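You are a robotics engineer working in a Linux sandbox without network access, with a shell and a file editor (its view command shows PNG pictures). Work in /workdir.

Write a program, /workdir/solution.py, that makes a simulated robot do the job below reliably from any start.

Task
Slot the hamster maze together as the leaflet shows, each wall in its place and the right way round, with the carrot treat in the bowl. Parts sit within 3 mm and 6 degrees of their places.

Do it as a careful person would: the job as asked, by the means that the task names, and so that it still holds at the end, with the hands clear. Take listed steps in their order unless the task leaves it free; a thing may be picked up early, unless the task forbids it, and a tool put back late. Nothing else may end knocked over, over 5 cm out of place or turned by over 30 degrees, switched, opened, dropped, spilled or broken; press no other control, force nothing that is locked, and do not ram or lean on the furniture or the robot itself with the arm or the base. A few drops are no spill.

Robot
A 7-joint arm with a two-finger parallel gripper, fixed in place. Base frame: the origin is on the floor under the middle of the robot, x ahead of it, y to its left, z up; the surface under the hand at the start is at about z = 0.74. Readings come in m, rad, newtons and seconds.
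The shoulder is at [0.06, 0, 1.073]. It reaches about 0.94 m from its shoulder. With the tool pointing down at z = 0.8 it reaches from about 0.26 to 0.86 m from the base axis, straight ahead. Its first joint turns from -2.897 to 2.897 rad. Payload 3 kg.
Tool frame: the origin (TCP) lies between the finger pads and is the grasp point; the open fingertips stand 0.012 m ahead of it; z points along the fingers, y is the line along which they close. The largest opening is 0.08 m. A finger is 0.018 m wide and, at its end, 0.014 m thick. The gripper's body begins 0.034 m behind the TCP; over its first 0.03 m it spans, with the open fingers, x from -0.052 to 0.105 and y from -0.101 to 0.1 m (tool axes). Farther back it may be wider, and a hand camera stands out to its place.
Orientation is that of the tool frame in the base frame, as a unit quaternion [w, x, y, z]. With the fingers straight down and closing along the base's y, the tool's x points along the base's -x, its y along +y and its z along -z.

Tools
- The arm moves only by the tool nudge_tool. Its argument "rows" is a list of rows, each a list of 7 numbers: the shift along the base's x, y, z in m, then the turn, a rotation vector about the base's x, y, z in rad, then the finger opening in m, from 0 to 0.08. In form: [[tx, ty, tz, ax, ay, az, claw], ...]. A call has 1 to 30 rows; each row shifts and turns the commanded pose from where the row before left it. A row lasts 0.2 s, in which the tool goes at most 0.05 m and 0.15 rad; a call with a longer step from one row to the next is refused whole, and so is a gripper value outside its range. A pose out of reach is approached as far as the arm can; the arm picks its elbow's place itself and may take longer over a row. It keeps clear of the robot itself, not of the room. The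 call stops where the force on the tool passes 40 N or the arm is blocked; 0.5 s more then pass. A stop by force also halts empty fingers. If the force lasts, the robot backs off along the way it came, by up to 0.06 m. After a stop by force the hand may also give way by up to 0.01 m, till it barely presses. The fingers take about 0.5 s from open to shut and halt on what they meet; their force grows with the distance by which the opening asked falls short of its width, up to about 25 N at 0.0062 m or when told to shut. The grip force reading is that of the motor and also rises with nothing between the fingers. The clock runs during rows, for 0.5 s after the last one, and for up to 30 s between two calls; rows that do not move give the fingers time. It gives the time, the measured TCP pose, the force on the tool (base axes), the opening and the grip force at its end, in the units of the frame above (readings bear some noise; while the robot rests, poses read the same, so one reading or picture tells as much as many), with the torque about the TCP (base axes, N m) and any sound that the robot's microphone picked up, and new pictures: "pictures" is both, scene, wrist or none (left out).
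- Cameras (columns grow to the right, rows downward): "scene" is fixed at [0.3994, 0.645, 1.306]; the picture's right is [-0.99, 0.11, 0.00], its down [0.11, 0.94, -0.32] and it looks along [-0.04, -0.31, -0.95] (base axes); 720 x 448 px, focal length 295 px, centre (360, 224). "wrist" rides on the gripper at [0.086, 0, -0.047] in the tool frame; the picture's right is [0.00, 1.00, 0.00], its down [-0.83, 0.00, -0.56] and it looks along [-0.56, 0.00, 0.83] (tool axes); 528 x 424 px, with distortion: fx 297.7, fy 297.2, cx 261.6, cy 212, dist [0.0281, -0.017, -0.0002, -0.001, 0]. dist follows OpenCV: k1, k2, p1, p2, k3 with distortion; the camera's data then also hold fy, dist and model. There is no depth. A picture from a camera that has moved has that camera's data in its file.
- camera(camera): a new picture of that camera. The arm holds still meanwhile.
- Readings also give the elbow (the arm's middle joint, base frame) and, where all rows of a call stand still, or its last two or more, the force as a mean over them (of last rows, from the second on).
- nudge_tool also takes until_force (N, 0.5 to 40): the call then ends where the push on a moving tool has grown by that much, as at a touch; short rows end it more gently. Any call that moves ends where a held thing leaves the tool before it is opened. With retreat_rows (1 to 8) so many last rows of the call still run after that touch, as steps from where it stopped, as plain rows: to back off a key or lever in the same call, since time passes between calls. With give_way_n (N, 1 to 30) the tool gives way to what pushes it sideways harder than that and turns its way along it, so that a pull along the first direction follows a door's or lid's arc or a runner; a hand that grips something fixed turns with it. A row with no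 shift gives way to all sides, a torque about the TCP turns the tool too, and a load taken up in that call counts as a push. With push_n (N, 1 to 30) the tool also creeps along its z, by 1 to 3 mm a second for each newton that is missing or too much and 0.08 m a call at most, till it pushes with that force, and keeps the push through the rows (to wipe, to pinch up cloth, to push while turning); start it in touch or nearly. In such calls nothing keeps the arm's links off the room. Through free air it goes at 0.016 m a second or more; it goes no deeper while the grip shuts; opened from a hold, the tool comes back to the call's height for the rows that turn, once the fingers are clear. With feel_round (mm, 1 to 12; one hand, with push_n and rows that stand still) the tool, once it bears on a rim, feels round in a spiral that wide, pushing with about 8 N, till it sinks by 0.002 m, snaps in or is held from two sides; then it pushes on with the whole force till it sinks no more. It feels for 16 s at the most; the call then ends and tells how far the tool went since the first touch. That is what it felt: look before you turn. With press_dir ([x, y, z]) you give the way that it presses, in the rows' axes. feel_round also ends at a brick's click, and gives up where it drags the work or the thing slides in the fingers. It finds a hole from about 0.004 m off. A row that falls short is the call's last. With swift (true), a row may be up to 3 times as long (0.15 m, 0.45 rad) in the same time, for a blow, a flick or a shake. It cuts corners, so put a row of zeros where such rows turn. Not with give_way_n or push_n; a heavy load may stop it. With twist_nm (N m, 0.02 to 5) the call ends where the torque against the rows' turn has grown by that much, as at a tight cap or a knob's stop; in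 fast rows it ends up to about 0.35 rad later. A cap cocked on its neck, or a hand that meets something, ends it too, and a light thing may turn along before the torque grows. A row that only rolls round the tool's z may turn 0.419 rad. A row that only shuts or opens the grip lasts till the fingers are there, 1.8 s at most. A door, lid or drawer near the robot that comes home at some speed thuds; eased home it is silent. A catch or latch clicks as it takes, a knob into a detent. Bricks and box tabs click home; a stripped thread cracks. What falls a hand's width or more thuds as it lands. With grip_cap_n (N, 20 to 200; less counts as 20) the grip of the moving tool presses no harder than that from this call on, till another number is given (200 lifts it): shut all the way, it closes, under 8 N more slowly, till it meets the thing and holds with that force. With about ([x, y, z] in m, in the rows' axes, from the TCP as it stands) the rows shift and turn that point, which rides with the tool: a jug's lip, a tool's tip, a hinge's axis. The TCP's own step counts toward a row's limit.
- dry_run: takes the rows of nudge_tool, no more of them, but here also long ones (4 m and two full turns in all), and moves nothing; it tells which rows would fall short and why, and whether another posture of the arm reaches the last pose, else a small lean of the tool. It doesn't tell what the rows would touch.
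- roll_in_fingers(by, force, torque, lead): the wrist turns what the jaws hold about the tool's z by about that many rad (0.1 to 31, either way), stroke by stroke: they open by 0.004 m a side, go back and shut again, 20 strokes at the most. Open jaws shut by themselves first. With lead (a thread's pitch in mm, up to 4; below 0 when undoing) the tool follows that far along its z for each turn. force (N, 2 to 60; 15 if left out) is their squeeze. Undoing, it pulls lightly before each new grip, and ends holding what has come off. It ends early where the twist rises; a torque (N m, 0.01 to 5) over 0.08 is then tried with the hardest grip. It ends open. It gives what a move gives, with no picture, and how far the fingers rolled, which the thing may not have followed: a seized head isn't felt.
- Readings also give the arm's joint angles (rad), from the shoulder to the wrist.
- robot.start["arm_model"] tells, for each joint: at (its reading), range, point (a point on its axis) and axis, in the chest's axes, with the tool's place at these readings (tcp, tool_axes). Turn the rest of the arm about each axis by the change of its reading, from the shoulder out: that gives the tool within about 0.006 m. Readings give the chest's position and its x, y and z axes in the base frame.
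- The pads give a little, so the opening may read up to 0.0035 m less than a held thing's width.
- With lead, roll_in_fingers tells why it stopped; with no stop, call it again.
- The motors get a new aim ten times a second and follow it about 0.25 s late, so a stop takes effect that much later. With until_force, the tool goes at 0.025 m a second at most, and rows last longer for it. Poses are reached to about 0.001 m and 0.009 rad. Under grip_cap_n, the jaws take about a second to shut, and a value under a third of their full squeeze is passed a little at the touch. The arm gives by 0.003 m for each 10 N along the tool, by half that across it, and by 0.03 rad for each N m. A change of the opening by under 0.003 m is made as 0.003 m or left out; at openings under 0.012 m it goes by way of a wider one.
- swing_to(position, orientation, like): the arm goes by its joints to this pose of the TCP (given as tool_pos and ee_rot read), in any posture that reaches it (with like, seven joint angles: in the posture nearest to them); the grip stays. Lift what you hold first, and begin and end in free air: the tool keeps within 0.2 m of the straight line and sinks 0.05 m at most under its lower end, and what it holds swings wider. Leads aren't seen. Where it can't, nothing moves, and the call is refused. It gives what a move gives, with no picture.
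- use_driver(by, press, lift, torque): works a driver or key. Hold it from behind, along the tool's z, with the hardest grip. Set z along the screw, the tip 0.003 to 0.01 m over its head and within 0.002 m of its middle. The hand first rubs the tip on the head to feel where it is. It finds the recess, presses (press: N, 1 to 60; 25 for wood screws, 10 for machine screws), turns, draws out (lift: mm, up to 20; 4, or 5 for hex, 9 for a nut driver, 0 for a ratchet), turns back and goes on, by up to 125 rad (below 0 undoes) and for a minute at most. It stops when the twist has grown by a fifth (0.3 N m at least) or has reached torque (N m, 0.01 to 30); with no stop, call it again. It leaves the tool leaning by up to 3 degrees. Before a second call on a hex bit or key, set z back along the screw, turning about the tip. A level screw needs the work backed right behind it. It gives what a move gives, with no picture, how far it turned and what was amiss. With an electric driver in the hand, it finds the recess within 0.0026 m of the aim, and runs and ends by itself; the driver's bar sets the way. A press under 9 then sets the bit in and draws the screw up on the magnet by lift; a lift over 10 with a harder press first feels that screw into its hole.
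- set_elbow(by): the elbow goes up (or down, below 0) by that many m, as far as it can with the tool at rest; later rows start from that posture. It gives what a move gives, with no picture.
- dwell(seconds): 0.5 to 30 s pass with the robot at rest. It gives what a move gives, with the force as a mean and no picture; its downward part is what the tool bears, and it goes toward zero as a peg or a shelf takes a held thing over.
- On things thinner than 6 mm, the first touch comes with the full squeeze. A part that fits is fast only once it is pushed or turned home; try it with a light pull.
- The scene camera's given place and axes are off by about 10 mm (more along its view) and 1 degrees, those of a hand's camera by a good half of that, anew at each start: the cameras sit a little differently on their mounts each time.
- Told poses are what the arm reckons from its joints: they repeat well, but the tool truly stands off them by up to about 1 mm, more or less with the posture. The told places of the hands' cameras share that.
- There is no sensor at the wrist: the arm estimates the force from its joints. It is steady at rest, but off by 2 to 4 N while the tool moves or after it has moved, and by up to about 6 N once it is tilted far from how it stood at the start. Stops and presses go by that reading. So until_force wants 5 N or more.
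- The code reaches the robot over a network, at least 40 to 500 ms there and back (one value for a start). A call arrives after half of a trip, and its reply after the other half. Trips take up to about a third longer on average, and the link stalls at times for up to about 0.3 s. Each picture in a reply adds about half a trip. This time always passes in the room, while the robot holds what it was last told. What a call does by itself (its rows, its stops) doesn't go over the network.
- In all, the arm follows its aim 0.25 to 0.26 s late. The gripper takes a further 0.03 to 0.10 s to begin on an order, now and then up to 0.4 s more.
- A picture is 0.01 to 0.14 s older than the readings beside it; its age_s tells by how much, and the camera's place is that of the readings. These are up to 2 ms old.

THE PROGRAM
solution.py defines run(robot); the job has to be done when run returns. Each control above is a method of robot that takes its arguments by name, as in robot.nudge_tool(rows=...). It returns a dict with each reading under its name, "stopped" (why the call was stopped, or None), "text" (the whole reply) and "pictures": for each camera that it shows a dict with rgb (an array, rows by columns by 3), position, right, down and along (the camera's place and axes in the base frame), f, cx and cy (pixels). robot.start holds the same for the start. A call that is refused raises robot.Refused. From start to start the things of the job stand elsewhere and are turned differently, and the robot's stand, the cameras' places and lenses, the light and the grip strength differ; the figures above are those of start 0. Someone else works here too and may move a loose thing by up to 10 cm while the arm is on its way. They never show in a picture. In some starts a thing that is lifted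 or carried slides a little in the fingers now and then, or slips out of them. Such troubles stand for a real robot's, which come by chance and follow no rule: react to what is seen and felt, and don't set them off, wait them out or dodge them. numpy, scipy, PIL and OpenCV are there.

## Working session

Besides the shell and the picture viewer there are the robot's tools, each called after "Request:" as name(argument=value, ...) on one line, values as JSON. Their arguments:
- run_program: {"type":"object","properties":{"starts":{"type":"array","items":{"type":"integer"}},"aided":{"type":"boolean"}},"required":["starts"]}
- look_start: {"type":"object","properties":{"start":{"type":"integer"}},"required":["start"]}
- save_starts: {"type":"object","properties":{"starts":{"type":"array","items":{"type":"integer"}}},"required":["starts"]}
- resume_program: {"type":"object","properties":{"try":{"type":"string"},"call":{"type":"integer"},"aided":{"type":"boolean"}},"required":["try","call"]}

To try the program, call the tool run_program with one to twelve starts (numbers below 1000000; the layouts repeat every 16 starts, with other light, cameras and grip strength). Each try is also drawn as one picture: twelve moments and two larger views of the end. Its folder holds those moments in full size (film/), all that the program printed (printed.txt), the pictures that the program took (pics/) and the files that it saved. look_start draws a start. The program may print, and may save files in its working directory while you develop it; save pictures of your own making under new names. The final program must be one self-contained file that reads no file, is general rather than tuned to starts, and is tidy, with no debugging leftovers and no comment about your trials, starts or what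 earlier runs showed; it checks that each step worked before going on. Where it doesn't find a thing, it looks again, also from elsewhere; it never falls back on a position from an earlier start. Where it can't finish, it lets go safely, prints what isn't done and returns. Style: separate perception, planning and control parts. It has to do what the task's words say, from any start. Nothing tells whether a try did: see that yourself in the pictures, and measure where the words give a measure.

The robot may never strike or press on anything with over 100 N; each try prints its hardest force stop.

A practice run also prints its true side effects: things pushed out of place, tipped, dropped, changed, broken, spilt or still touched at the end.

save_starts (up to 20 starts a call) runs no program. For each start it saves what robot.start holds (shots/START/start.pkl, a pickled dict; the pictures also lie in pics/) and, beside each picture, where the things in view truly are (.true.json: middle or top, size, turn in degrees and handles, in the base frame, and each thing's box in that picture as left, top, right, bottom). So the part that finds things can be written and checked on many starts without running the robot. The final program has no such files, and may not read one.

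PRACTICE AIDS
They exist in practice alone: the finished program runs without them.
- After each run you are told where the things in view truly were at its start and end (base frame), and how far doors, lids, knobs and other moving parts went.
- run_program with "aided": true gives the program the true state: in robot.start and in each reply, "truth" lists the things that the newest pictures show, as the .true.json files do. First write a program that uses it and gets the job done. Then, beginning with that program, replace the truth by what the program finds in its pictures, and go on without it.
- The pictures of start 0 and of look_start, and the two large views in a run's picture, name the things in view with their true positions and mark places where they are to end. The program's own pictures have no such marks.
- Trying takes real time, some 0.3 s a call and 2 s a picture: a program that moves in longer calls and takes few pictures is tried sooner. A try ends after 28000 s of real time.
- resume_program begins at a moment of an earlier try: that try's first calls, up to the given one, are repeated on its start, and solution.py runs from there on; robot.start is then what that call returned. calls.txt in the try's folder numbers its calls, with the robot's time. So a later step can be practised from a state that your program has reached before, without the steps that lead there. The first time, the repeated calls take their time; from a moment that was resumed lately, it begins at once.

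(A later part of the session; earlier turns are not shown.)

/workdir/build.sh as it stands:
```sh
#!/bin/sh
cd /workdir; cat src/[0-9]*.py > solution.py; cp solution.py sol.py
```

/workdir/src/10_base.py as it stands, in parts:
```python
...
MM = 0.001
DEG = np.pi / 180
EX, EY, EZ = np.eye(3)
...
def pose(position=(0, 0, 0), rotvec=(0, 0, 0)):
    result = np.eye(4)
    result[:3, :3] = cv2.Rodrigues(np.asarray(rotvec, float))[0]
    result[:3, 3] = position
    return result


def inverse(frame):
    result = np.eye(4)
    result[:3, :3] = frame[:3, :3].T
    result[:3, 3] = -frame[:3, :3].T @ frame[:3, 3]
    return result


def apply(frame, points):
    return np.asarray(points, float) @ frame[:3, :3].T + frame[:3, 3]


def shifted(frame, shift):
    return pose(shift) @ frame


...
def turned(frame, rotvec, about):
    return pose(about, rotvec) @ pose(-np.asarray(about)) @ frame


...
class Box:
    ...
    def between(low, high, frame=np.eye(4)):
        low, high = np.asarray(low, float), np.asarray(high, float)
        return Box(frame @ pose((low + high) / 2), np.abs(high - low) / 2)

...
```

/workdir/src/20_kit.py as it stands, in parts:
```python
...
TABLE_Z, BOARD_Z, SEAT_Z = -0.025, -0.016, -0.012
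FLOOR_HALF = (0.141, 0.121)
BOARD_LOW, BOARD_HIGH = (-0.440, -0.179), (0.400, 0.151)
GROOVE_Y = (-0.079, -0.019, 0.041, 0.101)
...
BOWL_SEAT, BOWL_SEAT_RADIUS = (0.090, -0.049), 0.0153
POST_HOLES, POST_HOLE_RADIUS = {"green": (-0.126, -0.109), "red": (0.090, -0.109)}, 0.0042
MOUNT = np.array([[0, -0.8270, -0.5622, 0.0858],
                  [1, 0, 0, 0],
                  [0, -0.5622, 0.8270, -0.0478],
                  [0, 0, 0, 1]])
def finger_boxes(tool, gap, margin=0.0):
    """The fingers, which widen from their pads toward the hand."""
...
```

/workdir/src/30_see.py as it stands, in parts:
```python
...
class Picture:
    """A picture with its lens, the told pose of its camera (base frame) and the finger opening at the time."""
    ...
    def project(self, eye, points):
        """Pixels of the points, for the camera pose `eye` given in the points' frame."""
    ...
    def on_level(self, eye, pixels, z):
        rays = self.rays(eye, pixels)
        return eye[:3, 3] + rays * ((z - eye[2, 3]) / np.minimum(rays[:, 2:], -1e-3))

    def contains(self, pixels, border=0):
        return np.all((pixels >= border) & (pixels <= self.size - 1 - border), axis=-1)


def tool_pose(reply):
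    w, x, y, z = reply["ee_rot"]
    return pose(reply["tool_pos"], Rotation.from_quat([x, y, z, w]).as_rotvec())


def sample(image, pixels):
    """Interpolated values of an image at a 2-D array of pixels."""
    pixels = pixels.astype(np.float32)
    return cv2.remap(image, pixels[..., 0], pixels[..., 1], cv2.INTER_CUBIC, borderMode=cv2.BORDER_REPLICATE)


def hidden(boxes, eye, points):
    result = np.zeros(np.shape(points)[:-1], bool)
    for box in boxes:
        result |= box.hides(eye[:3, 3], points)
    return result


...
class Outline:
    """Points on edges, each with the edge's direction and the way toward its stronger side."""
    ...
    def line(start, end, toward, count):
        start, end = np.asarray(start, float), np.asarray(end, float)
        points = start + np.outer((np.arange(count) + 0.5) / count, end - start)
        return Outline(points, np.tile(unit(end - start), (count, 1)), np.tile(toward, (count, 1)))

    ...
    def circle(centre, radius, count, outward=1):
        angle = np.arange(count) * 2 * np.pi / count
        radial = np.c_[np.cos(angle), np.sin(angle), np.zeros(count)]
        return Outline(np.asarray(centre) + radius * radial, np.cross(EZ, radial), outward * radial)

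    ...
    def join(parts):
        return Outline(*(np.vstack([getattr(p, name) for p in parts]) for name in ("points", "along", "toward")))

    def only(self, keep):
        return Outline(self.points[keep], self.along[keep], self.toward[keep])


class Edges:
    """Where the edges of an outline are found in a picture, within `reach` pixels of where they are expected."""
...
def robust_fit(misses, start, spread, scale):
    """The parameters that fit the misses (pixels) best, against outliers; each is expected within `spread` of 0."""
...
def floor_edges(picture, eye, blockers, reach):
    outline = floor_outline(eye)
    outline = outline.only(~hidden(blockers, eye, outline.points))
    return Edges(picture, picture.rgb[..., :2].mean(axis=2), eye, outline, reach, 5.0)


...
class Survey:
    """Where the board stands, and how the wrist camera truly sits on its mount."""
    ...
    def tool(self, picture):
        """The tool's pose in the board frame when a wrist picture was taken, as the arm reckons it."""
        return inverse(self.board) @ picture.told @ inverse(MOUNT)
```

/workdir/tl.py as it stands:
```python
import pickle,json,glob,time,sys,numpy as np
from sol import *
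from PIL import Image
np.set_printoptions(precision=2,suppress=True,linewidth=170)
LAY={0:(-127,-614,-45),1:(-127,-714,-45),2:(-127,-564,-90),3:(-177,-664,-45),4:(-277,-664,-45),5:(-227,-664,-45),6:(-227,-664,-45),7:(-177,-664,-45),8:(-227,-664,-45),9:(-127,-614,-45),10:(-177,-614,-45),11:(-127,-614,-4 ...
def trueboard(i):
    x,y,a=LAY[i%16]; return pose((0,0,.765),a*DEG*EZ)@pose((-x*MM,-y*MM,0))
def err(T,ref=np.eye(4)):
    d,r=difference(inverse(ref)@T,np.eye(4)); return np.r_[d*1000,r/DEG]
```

View /workdir/v/a.png

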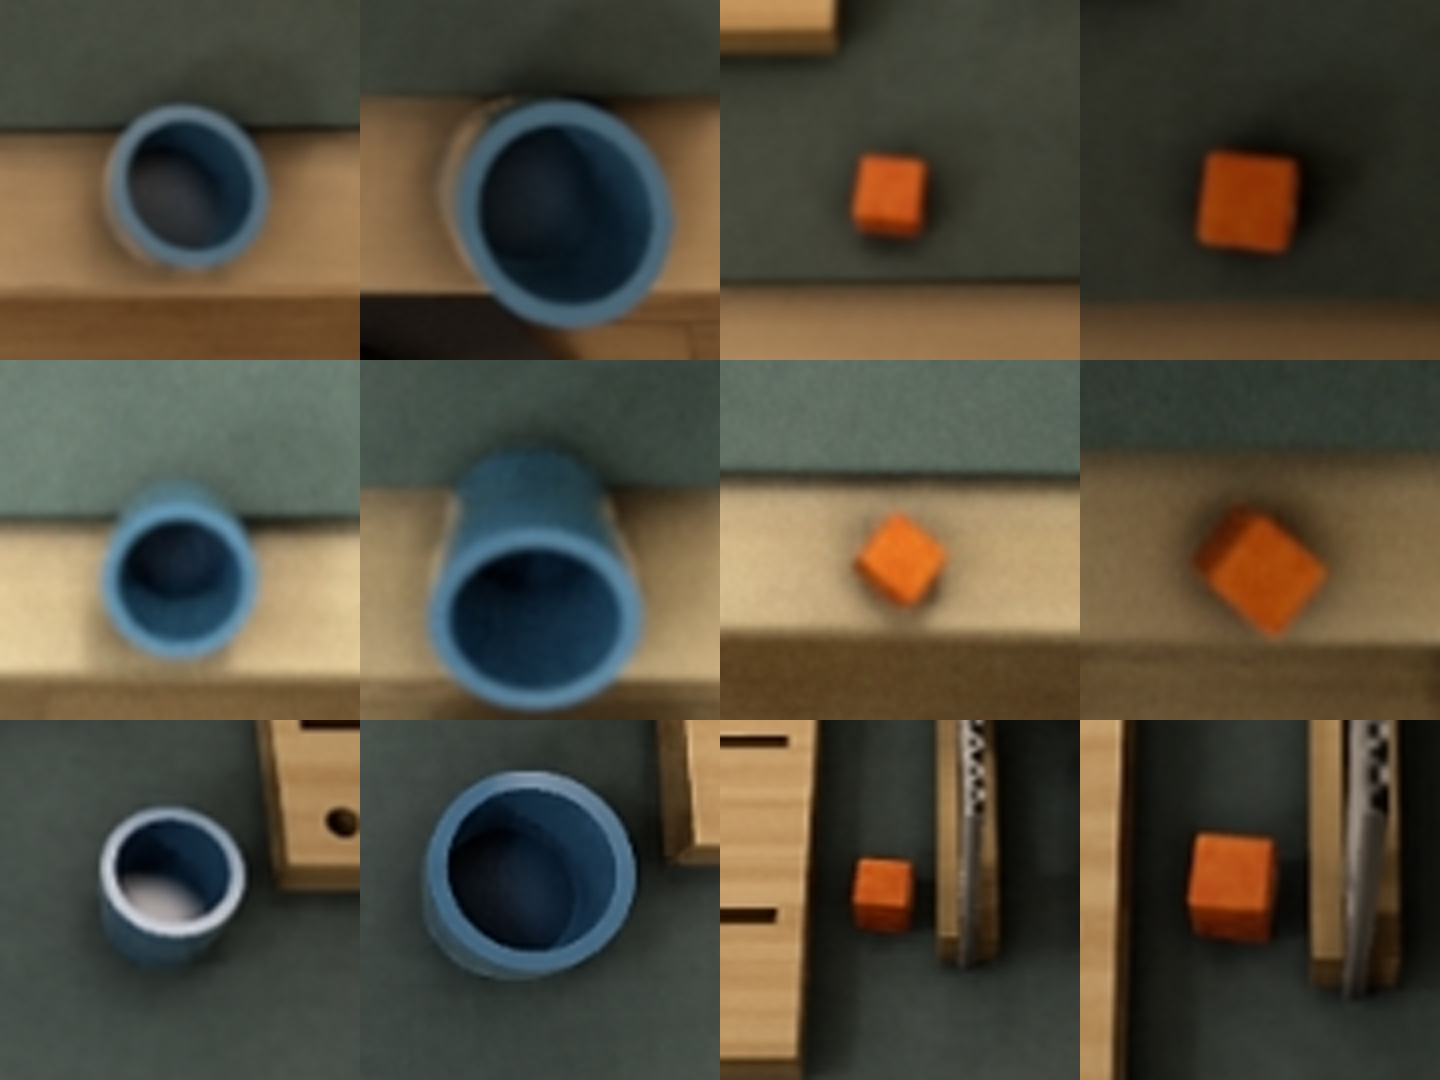

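```bash
cd /workdir; python - <<'E'
from tl import *
bl=[Box.between((-.44,y-.003,-.016),(-.168,y+.003,.067)) for y in (-.039,.011,.061,.111)]+[Box.between((x-.003,-.088,-.016),(x+.003,.12,.055)) for x in (.185,.23,.275,.32,.365)]
from collections import defaultdict
D=defaultdict(list)
for d in sorted(glob.glob('shots/*'),key=lambda s:int(s[6:])):
    i=int(d[6:]); s=pickle.load(open(d+'/start.pkl','rb')); p=Picture(s['pictures']['wrist'],.08); B=trueboard(i)
    tool=inverse(B)@tool_pose(s); eye=inverse(B)@p.told; fb=finger_boxes(tool,.08,.008)
    def col(P,b=bl):
        P=np.array(P,float).reshape(-1,3); px=p.project(eye,P); k=p.contains(px,2)&~hidden(b+fb,eye,P)
        return np.median(sample(p.rgb,px[k][None])[0],0) if k.sum()>=max(1,len(P)//8) else None
    g=lambda xs,ys,zs:np.stack(np.meshgrid(xs,ys,zs),-1)
    fl=col(g(np.linspace(-.12,.12,9),np.linspace(-.1,.1,9),0)); mat=col(g(np.linspace(-.4,.38,30),[-.16,-.145],-.016))
    if mat is None or fl is None: continue
    def add(n,c):
        if c is not None: D[n].append(np.r_[np.log((c+4)/(mat+4))@[[1,0],[-1,-1],[0,1]],np.log((c+4)/(fl+4))@[[1,0],[-1,-1],[0,1]],np.log(c+4)@[[1,0],[-1,-1],[0,1]],c[1]])
    add('floor',fl);add('mat',mat);add('table',col(g(np.linspace(-.4,.38,30),[-.2],-.025)))
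    for n,y in zip(('blue','green','brownL','yellow'),(-.039,.011,.061,.111)): add(n,col(g(-.303+np.array([-.1,-.09,-.08,-.04,-.03,-.02,.02,.03,.04,.08,.09,.1]),y-.0035,[.052])))
    for n,x in zip(('white','brownC','pink','redw','brownC'),(.185,.23,.275,.32,.365)): add(n,col(g(x-.0035,np.linspace(-.06,.09,10),[.04])) if eye[0,3]<x-.06 else None)
    for t in json.load(open(d+'/pics/000_wrist.true.json'))['things']:
        c=apply(inverse(B),t['centre'])
        if 'post' in t['name']: c=c+EZ*.047
        if t['name'] in('treat bowl','carrot treat') or 'post' in t['name']:
            u,v=p.project(eye,c)
            if not p.contains(np.array([u,v]),12): continue
            w=cv2.getRectSubPix(cv2.GaussianBlur(p.rgb,(0,0),1),(21,21),(u,v)).reshape(-1,3); l=np.log(w+4)
            k={'t':l[:,2]-l[:,0],'c':l[:,0]-l[:,1],'r':l[:,0]-l[:,1],'g':l[:,1]-l[:,0]}[t['name'][0]]
            add(t['name'],np.median(w[np.argsort(-k)[:(200 if t['name'][0]=='t' else 40)]],0))
print('log r/g,b/g: vs mat | vs floor | raw | G')
for n,v in D.items(): v=np.array(v); print(f'{n:18}',len(v),v.min(0),np.median(v,0),v.max(0))
E
```

```text
log r/g,b/g: vs mat | vs floor | raw | G
floor              30 [  0.14  -0.34   0.     0.     0.05  -0.53 133.26] [  0.29  -0.28   0.     0.     0.18  -0.41 176.01] [  0.33  -0.14   0.     0.     0.3   -0.26 243.18]
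mat                30 [ 0.    0.   -0.33  0.14 -0.15 -0.26 62.15] [ 0.    0.   -0.29  0.28 -0.1  -0.13 95.  ] [  0.     0.    -0.14   0.34   0.01  -0.06 140.38]
table              30 [  0.18  -0.24  -0.05   0.     0.08  -0.39 108.87] [  0.26  -0.18  -0.02   0.11   0.16  -0.31 162.54] [  0.32  -0.08   0.08   0.14   0.29  -0.22 226.95]
blue               18 [-0.89  0.57 -1.17  0.78 -0.98  0.45 21.73] [-0.62  0.63 -0.91  0.92 -0.74  0.51 41.6 ] [-0.56  0.77 -0.72  1.05 -0.67  0.63 57.06]
green              18 [-0.68 -0.62 -0.96 -0.43 -0.77 -0.77 34.21] [-0.63 -0.56 -0.9  -0.26 -0.72 -0.67 59.61] [-0.52 -0.46 -0.72 -0.16 -0.66 -0.56 76.37]
brownL             17 [ 0.35 -0.68  0.05 -0.44  0.23 -0.82 43.41] [ 0.38 -0.56  0.1  -0.25  0.27 -0.68 69.59] [ 0.45 -0.47  0.23 -0.15  0.37 -0.53 92.88]
yellow             15 [ 0.27 -2.31 -0.01 -2.16  0.18 -2.42 55.91] [ 0.46 -2.02  0.17 -1.7   0.35 -2.11 90.94] [  0.51  -0.19   0.37   0.09   0.42  -0.33 172.32]
white              20 [  0.14  -0.05  -0.15   0.11   0.02  -0.18 129.95] [  0.17  -0.01  -0.12   0.29   0.07  -0.13 174.58] [  0.19   0.03   0.02   0.34   0.15  -0.05 198.71]
green marker post  12 [-0.74 -0.62 -0.99 -0.38 -0.85 -0.73 30.43] [-0.6   0.03 -0.9   0.33 -0.69 -0.05 60.85] [ -0.46   0.66  -0.66   0.93  -0.6    0.56 114.56]
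red marker post    13 [ 1.56 -0.34  1.26 -0.13  1.41 -0.44 19.9 ] [ 1.65 -0.23  1.36  0.06  1.54 -0.35 27.46] [ 1.74 -0.19  1.6   0.11  1.65 -0.25 39.29]
treat bowl         16 [-0.73  0.29 -0.99  0.6  -0.83  0.18 21.84] [-0.54  0.42 -0.83  0.7  -0.67  0.32 35.59] [-0.25  0.53 -0.54  0.78 -0.33  0.43 54.24]
carrot treat       26 [ 0.14 -1.64 -0.13 -1.34  0.01 -1.87 19.55] [ 1.   -1.16  0.74 -0.91  0.91 -1.28 43.66] [ 1.19  0.02  0.97  0.31  1.12 -0.08 74.87]
brownC             35 [ 0.36 -0.58  0.07 -0.36  0.22 -0.79 18.19] [ 0.4  -0.49  0.11 -0.22  0.31 -0.64 72.14] [  1.45  -0.32   1.16  -0.01   1.37  -0.44 101.63]
pink               17 [ 0.55  0.13  0.24  0.28  0.41 -0.09 43.9 ] [ 0.59  0.15  0.3   0.44  0.5   0.02 76.22] [ 0.64  0.19  0.42  0.48  0.6   0.09 97.28]
redw               19 [ 0.88 -0.36  0.59 -0.14  0.8  -0.49  8.86] [ 1.72 -0.14  1.48  0.14  1.65 -0.29 13.83] [ 1.9   0.02  1.63  0.32  1.81 -0.1  36.26]
```

```bash
cd /workdir; cat >> src/20_kit.py <<'E'
THICKNESS = 0.004
BOWL_RADIUS, BOWL_BORE, BOWL_HEIGHT = 0.017, 0.0135, 0.027
CARROT_SIDE = 0.015
POST_HEIGHT, POST_RADIUS, POST_HEAD_RADIUS, POST_HEAD_Z = 0.121, 0.004, 0.008, 0.106

# Each paint as the logarithms of red to green and of blue to green.
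PAINTS = {"blue": (-0.74, 0.51), "green": (-0.72, -0.67), "brown": (0.29, -0.66), "yellow": (0.35, -2.1),
          "white": (0.07, -0.13), "pink": (0.5, 0.02), "red": (1.6, -0.3)}


@dataclass(frozen=True)
class WallShape:
    """A wall's own frame: origin in the middle of its lower edge, x along it, z up."""
    half: float
    height: float
    slots: tuple
    slot_span: tuple
    bays: tuple
    door_height: float
    entry: float


LONG = WallShape(0.133, 0.082, (-0.12, -0.06, 0.0, 0.06, 0.12), (0.042, 0.082), (-0.09, -0.03, 0.03, 0.09), 0.050, 0.012)
CROSS = WallShape(0.103, 0.070, (-0.09, -0.03, 0.03, 0.09), (0.0, 0.030), (-0.06, 0.0, 0.06), 0.038, 0.070)
RACKS = {LONG: [pose((-0.303, y, BOARD_Z)) for y in (-0.039, 0.011, 0.061, 0.111)],
         CROSS: [pose((x, 0.016, BOARD_Z), 90 * DEG * EZ) for x in (0.185, 0.230, 0.275, 0.320, 0.365)]}
POST_STANDS = [pose((x, -0.109, BOARD_Z)) for x in (-0.360, -0.300)]


class Part:
    """A loose part: where it belongs (`home`) and where it was last seen (`frame`), both in the board frame."""

    def __init__(self, name, home):
        self.name, self.home, self.frame = name, home, None


class Bowl(Part):
    width = 2 * BOWL_RADIUS

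    def boxes(self):
        return [Box.between((-0.015, -0.015, 0), (0.015, 0.015, BOWL_HEIGHT), self.frame @ pose(rotvec=turn * EZ))
                for turn in (0, 45 * DEG)]


class Carrot(Part):
    width = CARROT_SIDE

    def boxes(self):
        return [Box(self.frame, np.full(3, CARROT_SIDE / 2))]


class Post(Part):
    width = 2 * POST_HEAD_RADIUS

    def __init__(self, colour):
        super().__init__(f"{colour} post", pose((*POST_HOLES[colour], SEAT_Z)))
        self.colour = colour

    def boxes(self):
        return [Box.between((-r, -r, low), (r, r, high), self.frame)
                for r, low, high in ((POST_RADIUS, 0, 0.095), (POST_HEAD_RADIUS, 0.095, POST_HEIGHT))]


class Wall(Part):
    width = THICKNESS

    def __init__(self, colour, shape, line, doors=()):
        """`line` counts the grooves from the posts' side, or the long walls' slots from the left."""
        home = (pose((0, GROOVE_Y[line], SEAT_Z)) if shape is LONG else
                pose((LONG.slots[line], np.mean(GROOVE_Y), 0), 90 * DEG * EZ))
        super().__init__(f"{colour} {'long' if shape is LONG else 'cross'} wall", home)
        self.colour, self.shape = colour, shape
        self.doors = np.array([bay in doors for bay in range(len(shape.bays))])
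        self.symmetric = np.array_equal(self.doors, self.doors[::-1])

    def boxes(self):
        return [wall_box(self.shape, self.frame)]


def wall_box(shape, frame, margin=0.0):
    return Box.between((-shape.half - margin, -THICKNESS / 2 - margin, 0),
                       (shape.half + margin, THICKNESS / 2 + margin, shape.height + margin), frame)


def leaflet_parts():
    """The parts in the order of the leaflet's steps 2 to 7."""
    return [Bowl("bowl", pose((*BOWL_SEAT, SEAT_Z))), Carrot("carrot", pose((*BOWL_SEAT, 0))),
            Wall("blue", LONG, 2, (0, 2)), Wall("brown", LONG, 3),
            Wall("green", LONG, 0, (0,)), Wall("yellow", LONG, 1, (1, 3)),
            Wall("white", CROSS, 2, (0, 2)), Wall("red", CROSS, 1, (0, 1, 2)), Wall("brown", CROSS, 0),
            Wall("brown", CROSS, 4), Wall("pink", CROSS, 3, (1, 2)),
            Post("red"), Post("green")]


def fixed_boxes():
    """The table, the board, the maze floor, the racks' rails and the posts' stands."""
    boxes = [Box.between((-0.7, -0.24, -0.1), (0.7, 0.5, TABLE_Z)),
             Box.between((*BOARD_LOW, -0.1), (*BOARD_HIGH, BOARD_Z)),
             Box.between((-FLOOR_HALF[0], -FLOOR_HALF[1], -0.1), (*FLOOR_HALF, 0))]
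    boxes += [Box.between((-shape.half, -0.009, 0), (shape.half, 0.009, 0.010), frame)
              for shape, frames in RACKS.items() for frame in frames]
    return boxes + [Box.between((-0.008, -0.008, 0), (0.008, 0.008, 0.014), frame) for frame in POST_STANDS]


def ground_level(point):
    if np.all(np.abs(point[:2]) < FLOOR_HALF):
        return 0.0
    return BOARD_Z if np.all((point[:2] > BOARD_LOW) & (point[:2] < BOARD_HIGH)) else TABLE_Z


def tilt(frame):
    return np.arccos(np.clip(frame[2, 2], -1, 1))


E
python - <<'E'
s=open('/workdir/src/30_see.py').read()
s=s.replace('''        return inverse(self.board) @ picture.told @ inverse(MOUNT)
''','''        return inverse(self.board) @ picture.told @ inverse(MOUNT)

    def view(self, picture, blockers):
        tool = self.tool(picture)
        return View(picture, tool, tool @ self.mount, blockers + finger_boxes(tool, picture.gap, 0.001))

    def sighted_tool(self, view):
        """The tool's pose with the arm's own error taken out, as far as the floor shows in the picture."""
        def corrected(p):
            return shifted(turned(view.tool, p[3:6], view.tool[:3, 3]), p[:3])

        fit = np.zeros(7)
        blockers = [Box(box.frame, box.half + 0.002) for box in view.blockers]
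        for reach in (4, 2):
            edges = floor_edges(view.picture, corrected(fit) @ self.mount, blockers, reach)
            fit = robust_fit(lambda p: edges.misses(corrected(p) @ self.mount) - self.edge_bias - p[6],
                             fit, [0.0005] * 3 + [0.001] * 3 + [0.2], 0.5)
        return corrected(fit)


@dataclass
class View:
    """A wrist picture with the poses of tool and camera in the board frame, and what may block the sight."""
    picture: Picture
    tool: np.ndarray
    eye: np.ndarray
    blockers: list

    def shows(self, points):
        return (self.picture.contains(self.picture.project(self.eye, points), 2)
                & ~hidden(self.blockers, self.eye, points))

    def colours(self, points):
        return sample(self.picture.rgb, self.picture.project(self.eye, points).reshape(1, -1, 2))[0]

    def edges(self, image, frame, outline, reach, contrast):
        """Finds the visible edges of an outline that is given in `frame`."""
        outline = outline.only(~hidden(self.blockers, self.eye, apply(frame, outline.points)))
        return Edges(self.picture, image, inverse(frame) @ self.eye, outline, reach, contrast)
''')
open('/workdir/src/30_see.py','w').write(s)
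E
cat > src/40_parts.py <<'E'
def hues(rgb):
    """The logarithms of red to green and of blue to green."""
    logs = np.log(np.maximum(rgb, 0) + 4)
    return np.stack([logs[..., 0] - logs[..., 1], logs[..., 2] - logs[..., 1]], axis=-1)


def blue_mask(rgb):
    red, blue = np.moveaxis(hues(cv2.GaussianBlur(rgb, (0, 0), 1.2)), -1, 0)
    return ndimage.binary_fill_holes((blue - red > 0.45) & (blue > 0.08))


def orange_mask(rgb):
    red, blue = np.moveaxis(hues(cv2.GaussianBlur(rgb, (0, 0), 1.0)), -1, 0)
    return (red > 0.6) & (blue < -0.65)


def spots(view, mask, height, area):
    """Middles of the patches of a mask that fit a thing of this height and area (m2), the best first."""
    rows, columns = np.nonzero(mask)
    if not len(rows):
        return []
    ground = view.picture.on_level(view.eye, np.c_[columns, rows], BOARD_Z + height / 2)
    free = np.zeros(mask.shape, bool)
    free[rows, columns] = ~hidden([Box(box.frame, box.half + 0.003) for box in view.blockers], view.eye, ground)
    labels, count = ndimage.label(ndimage.binary_opening(free, iterations=2))
    found = []
    for label in range(1, count + 1):
        pixels = np.argwhere(labels == label)[:, ::-1]
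        point = view.picture.on_level(view.eye, pixels.mean(axis=0), BOARD_Z + height / 2)[0]
        point = view.picture.on_level(view.eye, pixels.mean(axis=0), ground_level(point) + height / 2)[0]
        depth = apply(inverse(view.eye), point)[2]
        misfit = abs(np.log(len(pixels) * depth ** 2 / view.picture.focal.prod() / area))
        if misfit < 1.3 and abs(point[0]) < 0.6 and -0.26 < point[1] < 0.25:
            found.append((misfit, point))
    return [point for _, point in sorted(found, key=lambda item: item[0])]


def fit_pose(views, images, start, outline_of, contrast, spread, reaches=(5, 3, 2), pivot=(0, 0, 0)):
    """Fits a thing's pose to its edges in the views; it may shift and turn in its own axes by about `spread`.

    Returns the pose and the share of its edges that were found.
    """
    def frame_of(p):
        return start @ pose(p[:3] + pivot, p[3:6]) @ pose(np.negative(pivot))

    def misses(p):
        back = inverse(frame_of(p))
        return np.concatenate([e.misses(back @ view.eye) - p[6] for e, view in zip(edges, views)])

    fit = np.zeros(7)
    for reach in reaches:
        frame = frame_of(fit)
        edges = [view.edges(image, frame, outline_of(apply(inverse(frame), view.eye[:3, 3])), reach, contrast)
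                 for view, image in zip(views, images)]
        fit = robust_fit(misses, fit, np.r_[np.maximum(spread, 1e-7), 0.3], max(0.25 * reach, 0.5))
    good = np.sum(np.exp(-0.5 * (misses(fit) / 0.7) ** 2))
    return frame_of(fit), good / max(sum(e.sought for e in edges), 20)


def bowl_outline(_eye):
    top = (0, 0, BOWL_HEIGHT)
    return Outline.join([Outline.circle(top, BOWL_BORE, 40), Outline.circle(top, BOWL_RADIUS, 40, -1)])


def fit_bowl(views, starts, spread=(0.005, 0.005, 0.004, 0.2, 0.2, 0), reaches=(5, 3, 2)):
    images = [view.picture.rgb @ np.float32([-0.4, 0, 1]) for view in views]
    return max((fit_pose(views, images, start, bowl_outline, 2.0, spread, reaches, (0, 0, BOWL_HEIGHT))
                for start in starts), key=lambda result: result[1])


def locate_bowl(views, middle):
    """The bowl near a point, by its rim. It may stand askew, as over the board's edge."""
    leans = [np.zeros(3)] + [25 * DEG * axis for axis in (EX, -EX, EY, -EY)]
    starts = [pose(middle + shift, lean) @ pose((0, 0, -BOWL_HEIGHT / 2))
              for lean in leans for shift in (0 * EX, 0.004 * EX, -0.004 * EX, 0.004 * EY, -0.004 * EY)]
    frame, share = fit_bowl(views, starts)
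    level = ground_level(frame[:3, 3])
    if tilt(frame) < 8 * DEG and abs(frame[2, 3] - level) < 0.004:
        rim = apply(frame, (0, 0, BOWL_HEIGHT))
        return fit_bowl(views, [pose((*rim[:2], level))], (0.003, 0.003, 0.0005, 0, 0, 0), (3, 2))
    return frame, share


def cube_outline(eye):
    """The carrot's edges that bound it as seen from a point in its own frame."""
    half, parts = CARROT_SIDE / 2, []
    for along, a, b in ((EX, EY, EZ), (EY, EZ, EX), (EZ, EX, EY)):
        for one, other in ((a, b), (a, -b), (-a, b), (-a, -b)):
            if (eye @ one > half) != (eye @ other > half):
                middle = (one + other) * half
                parts.append(Outline.line(middle - 0.8 * half * along, middle + 0.8 * half * along, -one - other, 7))
    return Outline.join(parts)


def fit_carrot(views, starts, spread=(0.004, 0.004, 0.002, 0.1, 0.1, 0.4), reaches=(5, 3, 2)):
    images = []
    for view in views:
        red, green, _ = cv2.split(view.picture.rgb)
        images.append(np.clip((red - green) / (red + green + 15), 0.05, 0.4))
    return max((fit_pose(views, images, start, cube_outline, 0.025, spread, reaches) for start in starts),
               key=lambda result: result[1])


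def locate_carrot(views, middle):
    frame, share = fit_carrot(views, [pose(middle, yaw * DEG * EZ) for yaw in (0, 22, 45, 67)])
    level = ground_level(frame[:3, 3]) + CARROT_SIDE / 2
    if tilt(frame) < 10 * DEG and abs(frame[2, 3] - level) < 0.004:
        flat = pose((*frame[:2, 3], level), np.arctan2(frame[1, 0], frame[0, 0]) * EZ)
        return fit_carrot(views, [flat], (0.003, 0.003, 0.0005, 0, 0, 0.2), (3, 2))
    return frame, share


def face_points(frame, eye, xs, zs):
    """Points on the face of a wall that is turned to the camera."""
    side = np.sign(apply(inverse(frame), eye[:3, 3])[1]) * (THICKNESS / 2 + 1e-4)
    return apply(frame, np.stack(np.meshgrid(xs, side, zs), axis=-1).reshape(-1, 3))


def wall_colour(view, shape, frame):
    xs = np.add.outer(shape.bays, (-0.015, -0.005, 0.005, 0.015)).ravel()
    points = face_points(frame, view.eye, xs, shape.height - np.array([0.008, 0.013]))
    return hues(np.median(view.colours(points), axis=0))


def doorways(view, shape, frame):
    """For each bay of a wall, how much the place of a doorway differs from the card around it."""
    result = []
    for bay in shape.bays:
        z = shape.door_height - np.array([0.005, 0.008, 0.011])
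        door, card = (np.log(np.maximum(view.colours(face_points(frame, view.eye, bay + np.array(xs), z)), 0) + 4)
                      for xs in ((-0.006, 0.0, 0.006), (-0.024, 0.024)))
        change = np.median(door, axis=0) - np.median(card, axis=0)
        result.append(np.linalg.norm(change - 0.7 * change.mean()))
    return np.array(result)


def fit_wall(view, shape, frame):
    """Finds how far along its line a standing wall is, by its ends and slots, seen from the side."""
    def outline(eye):
        parts = []
        ends = [(side * shape.half, -side, 0.03, shape.height - 0.005) for side in (-1, 1)]
        low, high = shape.slot_span
        ends += [(slot + side * 0.0023, side, max(low + 0.004, 0.012), high - 0.006)
                 for slot in shape.slots for side in (-1, 1)]
        for x, inward, z0, z1 in ends:
            y = np.sign(eye[1]) * np.sign((eye[0] - x) * inward) * THICKNESS / 2
            parts.append(Outline.line((x, y, z0), (x, y, z1), inward * EX, 12 if abs(x) == shape.half else 4))
        return Outline.join(parts)

    fits = [fit_pose([view], [view.picture.rgb], frame @ pose(shift * EX), outline, 5.0,
                     (0.005, 0.0003, 0, 0.01, 0, 0), (4, 2)) for shift in np.array([0, -6, 6, -12, 12, -18, 18]) * MM]
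    found, share = max(fits, key=lambda result: result[1])
    return frame @ pose((inverse(frame) @ found)[0, 3] * EX), share


class HeldWall:
    """Follows a wall in the fingers by the pattern of its corrugated top edge, which the camera sees from close by."""

    def __init__(self, view, shape, frame):
        self.start = inverse(view.tool) @ frame
        self.camera = inverse(view.tool) @ view.eye
        self.pivot = inverse(self.start)[:3, 3]
        xs = np.arange(-shape.half + 0.003, shape.half - 0.003, 0.0004)
        self.strip = np.stack(np.meshgrid(xs, np.array([-1.1, 0, 1.1]) * MM, shape.height), axis=-1)[:, :, 0]
        self.strip[..., 1] -= self.pivot[1] * -1
        pixels = view.picture.project(self.camera, apply(self.start, self.strip))
        keep = view.picture.contains(pixels[1], 6) & (np.abs(xs - self.pivot[0]) > 0.014)
        if shape is LONG:
            keep &= np.min(np.abs(xs[:, None] - shape.slots), axis=1) > 0.006
        self.strip = self.strip[:, keep]
        self.pattern = self.read(view.picture, np.zeros((1, 3)))[0][0]

    def read(self, picture, slides):
        """The top edge's pattern for each slide (along, up, turn), and where it lies in the picture."""
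        x, y, z = np.moveaxis(self.strip - self.pivot, -1, 0)
        along, up, turn = slides.T[..., None, None]
        cos, sin = np.cos(turn), np.sin(turn)
        points = np.stack(np.broadcast_arrays(along + cos * x + sin * z, y, up - sin * x + cos * z), axis=-1)
        pixels = picture.project(self.camera, apply(self.start, points + self.pivot))
        grey = np.log(cv2.GaussianBlur(picture.rgb.sum(axis=2), (0, 0), 1.0) + 20)
        values = sample(grey, pixels.reshape(len(slides), -1, 2)).reshape(pixels.shape[:-1])
        return values - ndimage.gaussian_filter1d(values, 12, axis=2), picture.contains(pixels)

    def likeness(self, picture, slides):
        values, inside = self.read(picture, slides)
        a, b = values * inside, self.pattern * inside
        match = np.sum(a * b, axis=(1, 2)) / np.sqrt(np.sum(a * a, axis=(1, 2)) * np.sum(b * b, axis=(1, 2)) + 1e-9)
        return match * np.minimum(inside.mean(axis=(1, 2)) + 0.25, 1)

    def sharpen(self, picture, slide):
        steps = np.stack(np.meshgrid(*[np.arange(-2, 3)] * 3), axis=-1).reshape(-1, 3) * (0.4 * MM, 0.4 * MM, 0.4 * DEG)
        for scale in (1, 1, 0.5, 0.5, 0.25, 0.25):
            likeness = self.likeness(picture, slide + scale * steps)
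            slide = slide + scale * steps[np.argmax(likeness)]
        return slide, likeness.max()

    def measure(self, picture):
        """The wall's pose in the tool frame, and how alike the patterns are (up to 1)."""
        slide, likeness = self.sharpen(picture, np.zeros(3))
        if likeness < 0.85:
            slides = np.stack(np.meshgrid(np.arange(-14, 14.1) * MM, np.arange(-12, 8.1, 1.5) * MM,
                                          np.arange(-15, 15.1) * DEG), axis=-1).reshape(-1, 3)
            coarse = np.concatenate([self.likeness(picture, part) for part in np.array_split(slides, 8)])
            slide, likeness = max([(slide, likeness)] + [self.sharpen(picture, slides[k]) for k in np.argsort(-coarse)[:8]],
                                  key=lambda result: result[1])
        moved = pose(self.pivot + (slide[0], 0, slide[1]), slide[2] * EY) @ pose(-self.pivot)
        return self.start @ moved @ pose(self.pivot[1] * EY), likeness


E
sed -i 's/self.strip\[..., 1\] -= self.pivot\[1\] \* -1/self.strip[..., 1] += self.pivot[1]/' src/40_parts.py
./build.sh; cat > t_obj.py <<'E'
from tl import *
bl=[wall_box(s,f) for s in RACKS for f in RACKS[s]]
for i in (18,3,4):
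    S=pickle.load(open(f'runs/007_start{i}/shots.pkl','rb'))
    P=[Picture(s['pictures']['wrist'],.08) for s in S]
    sv=Survey(P[:11],trueboard(i),bl); V=[sv.view(p,bl) for p in P]
    for k,name,mask,h,a,loc in ((11,'bowl',blue_mask,.027,.001,locate_bowl),(13,'carrot',orange_mask,.015,.0003,locate_carrot)):
        t=[t for s in S for t in s.get('truth',[]) if name in t['name']][0]
        sp=[spots(v,mask(v.picture.rgb),h,a) for v in V[k:k+2]]; t0=time.time()
        f,sh=loc(V[k:k+2],sp[0][0])
        c=apply(f,(0,0,.0135*(name=='bowl')))
        print(i,name,np.array(sp)*1000 if 0 else [len(x) for x in sp],'err',(apply(sv.board,c)-t['centre'])*1000,'tilt',round(tilt(f)/DEG,1),t['tilt'],'yaw',round(np.arctan2((sv.board@f)[1,0],(sv.board@f)[0,0])/DEG%90,1),t['yaw']%90,round(sh,2),round(time.time()-t0,1))
S=pickle.load(open(f'runs/004_start2/shots.pkl','rb')); P=[Picture(s['pictures']['wrist'],.08) for s in S]
sv=Survey(P[13:15],trueboard(2),bl)
for k,shape in ((9,LONG),(10,LONG),(15,CROSS),(16,CROSS)):
    for n,f in enumerate(RACKS[shape]):
        v=sv.view(P[k],[wall_box(shape,g) for g in RACKS[shape] if g is not f]); r,sh=fit_wall(v,shape,f)
        print(k,n,wall_colour(v,shape,f),doorways(v,shape,f),err(r,f)[0].round(1),round(sh,2))
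E
python t_obj.py
```

```text
18 bowl [1, 1] err [ 0.24 -0.11  1.09] tilt 0.0 0 yaw 0.1 40.0 0.82 1.5
18 carrot [1, 1] err [-0.26  0.07  0.67] tilt 0.0 0 yaw 84.3 84.0 0.54 0.2
3 bowl [1, 1] err [-0.14 -0.19  0.77] tilt 26.8 27 yaw 44.9 70.0 0.83 1.5
3 carrot [1, 1] err [ 0.28 -0.77  0.56] tilt 0.0 0 yaw 5.6 4.0 0.53 0.2
4 bowl [1, 1] err [-0.13 -0.56  1.61] tilt 0.0 0 yaw 45.1 40.0 0.85 1.6
4 carrot [1, 1] err [-0.96  0.01  1.33] tilt 0.0 0 yaw 38.4 39.0 0.73 0.2
9 0 [-0.7   0.64] [1.5  0.06 1.66 0.08] 0.2 0.7
9 1 [-0.75 -0.63] [0.54 0.06 0.06 0.07] 0.3 0.6
9 2 [ 0.29 -0.68] [0.05 0.04 0.03 0.08] 0.4 0.64
9 3 [ 0.41 -2.16] [0.02 1.69 0.08 1.7 ] 0.3 0.9
10 0 [ 0.13 -0.34] [0.04 0.06 0.33 0.22] 12.8 0.78
10 1 [-0.73 -0.62] [0.93 0.07 0.06 0.1 ] -0.0 0.65
10 2 [ 0.3  -0.68] [0.08 0.04 0.04 0.05] 0.0 0.61
10 3 [ 0.41 -2.1 ] [0.16 1.91 0.28 1.87] 0.1 0.81
15 0 [ 0.08 -0.11] [1.09 0.01 1.06] 0.4 0.6
15 1 [ 0.31 -0.63] [0.11 0.13 0.05] 0.3 0.64
15 2 [0.53 0.05] [0.23 0.72 0.49] 0.3 0.57
15 3 [ 1.79 -0.2 ] [1.2  1.46 1.38] 0.2 0.87
15 4 [ 0.32 -0.63] [0.04 0.13 0.06] 0.3 0.5
16 0 [ 0.4  -0.84] [0.46 0.33 0.65] 0.0 0.0
16 1 [ 0.29 -0.59] [0.1  0.08 0.04] 0.7 0.46
16 2 [0.49 0.05] [0.1  0.51 0.42] 0.8 0.64
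16 3 [ 1.78 -0.15] [0.73 1.14 1.44] 0.6 0.41
16 4 [ 0.31 -0.62] [0.18 0.12 0.13] 0.7 0.92
```

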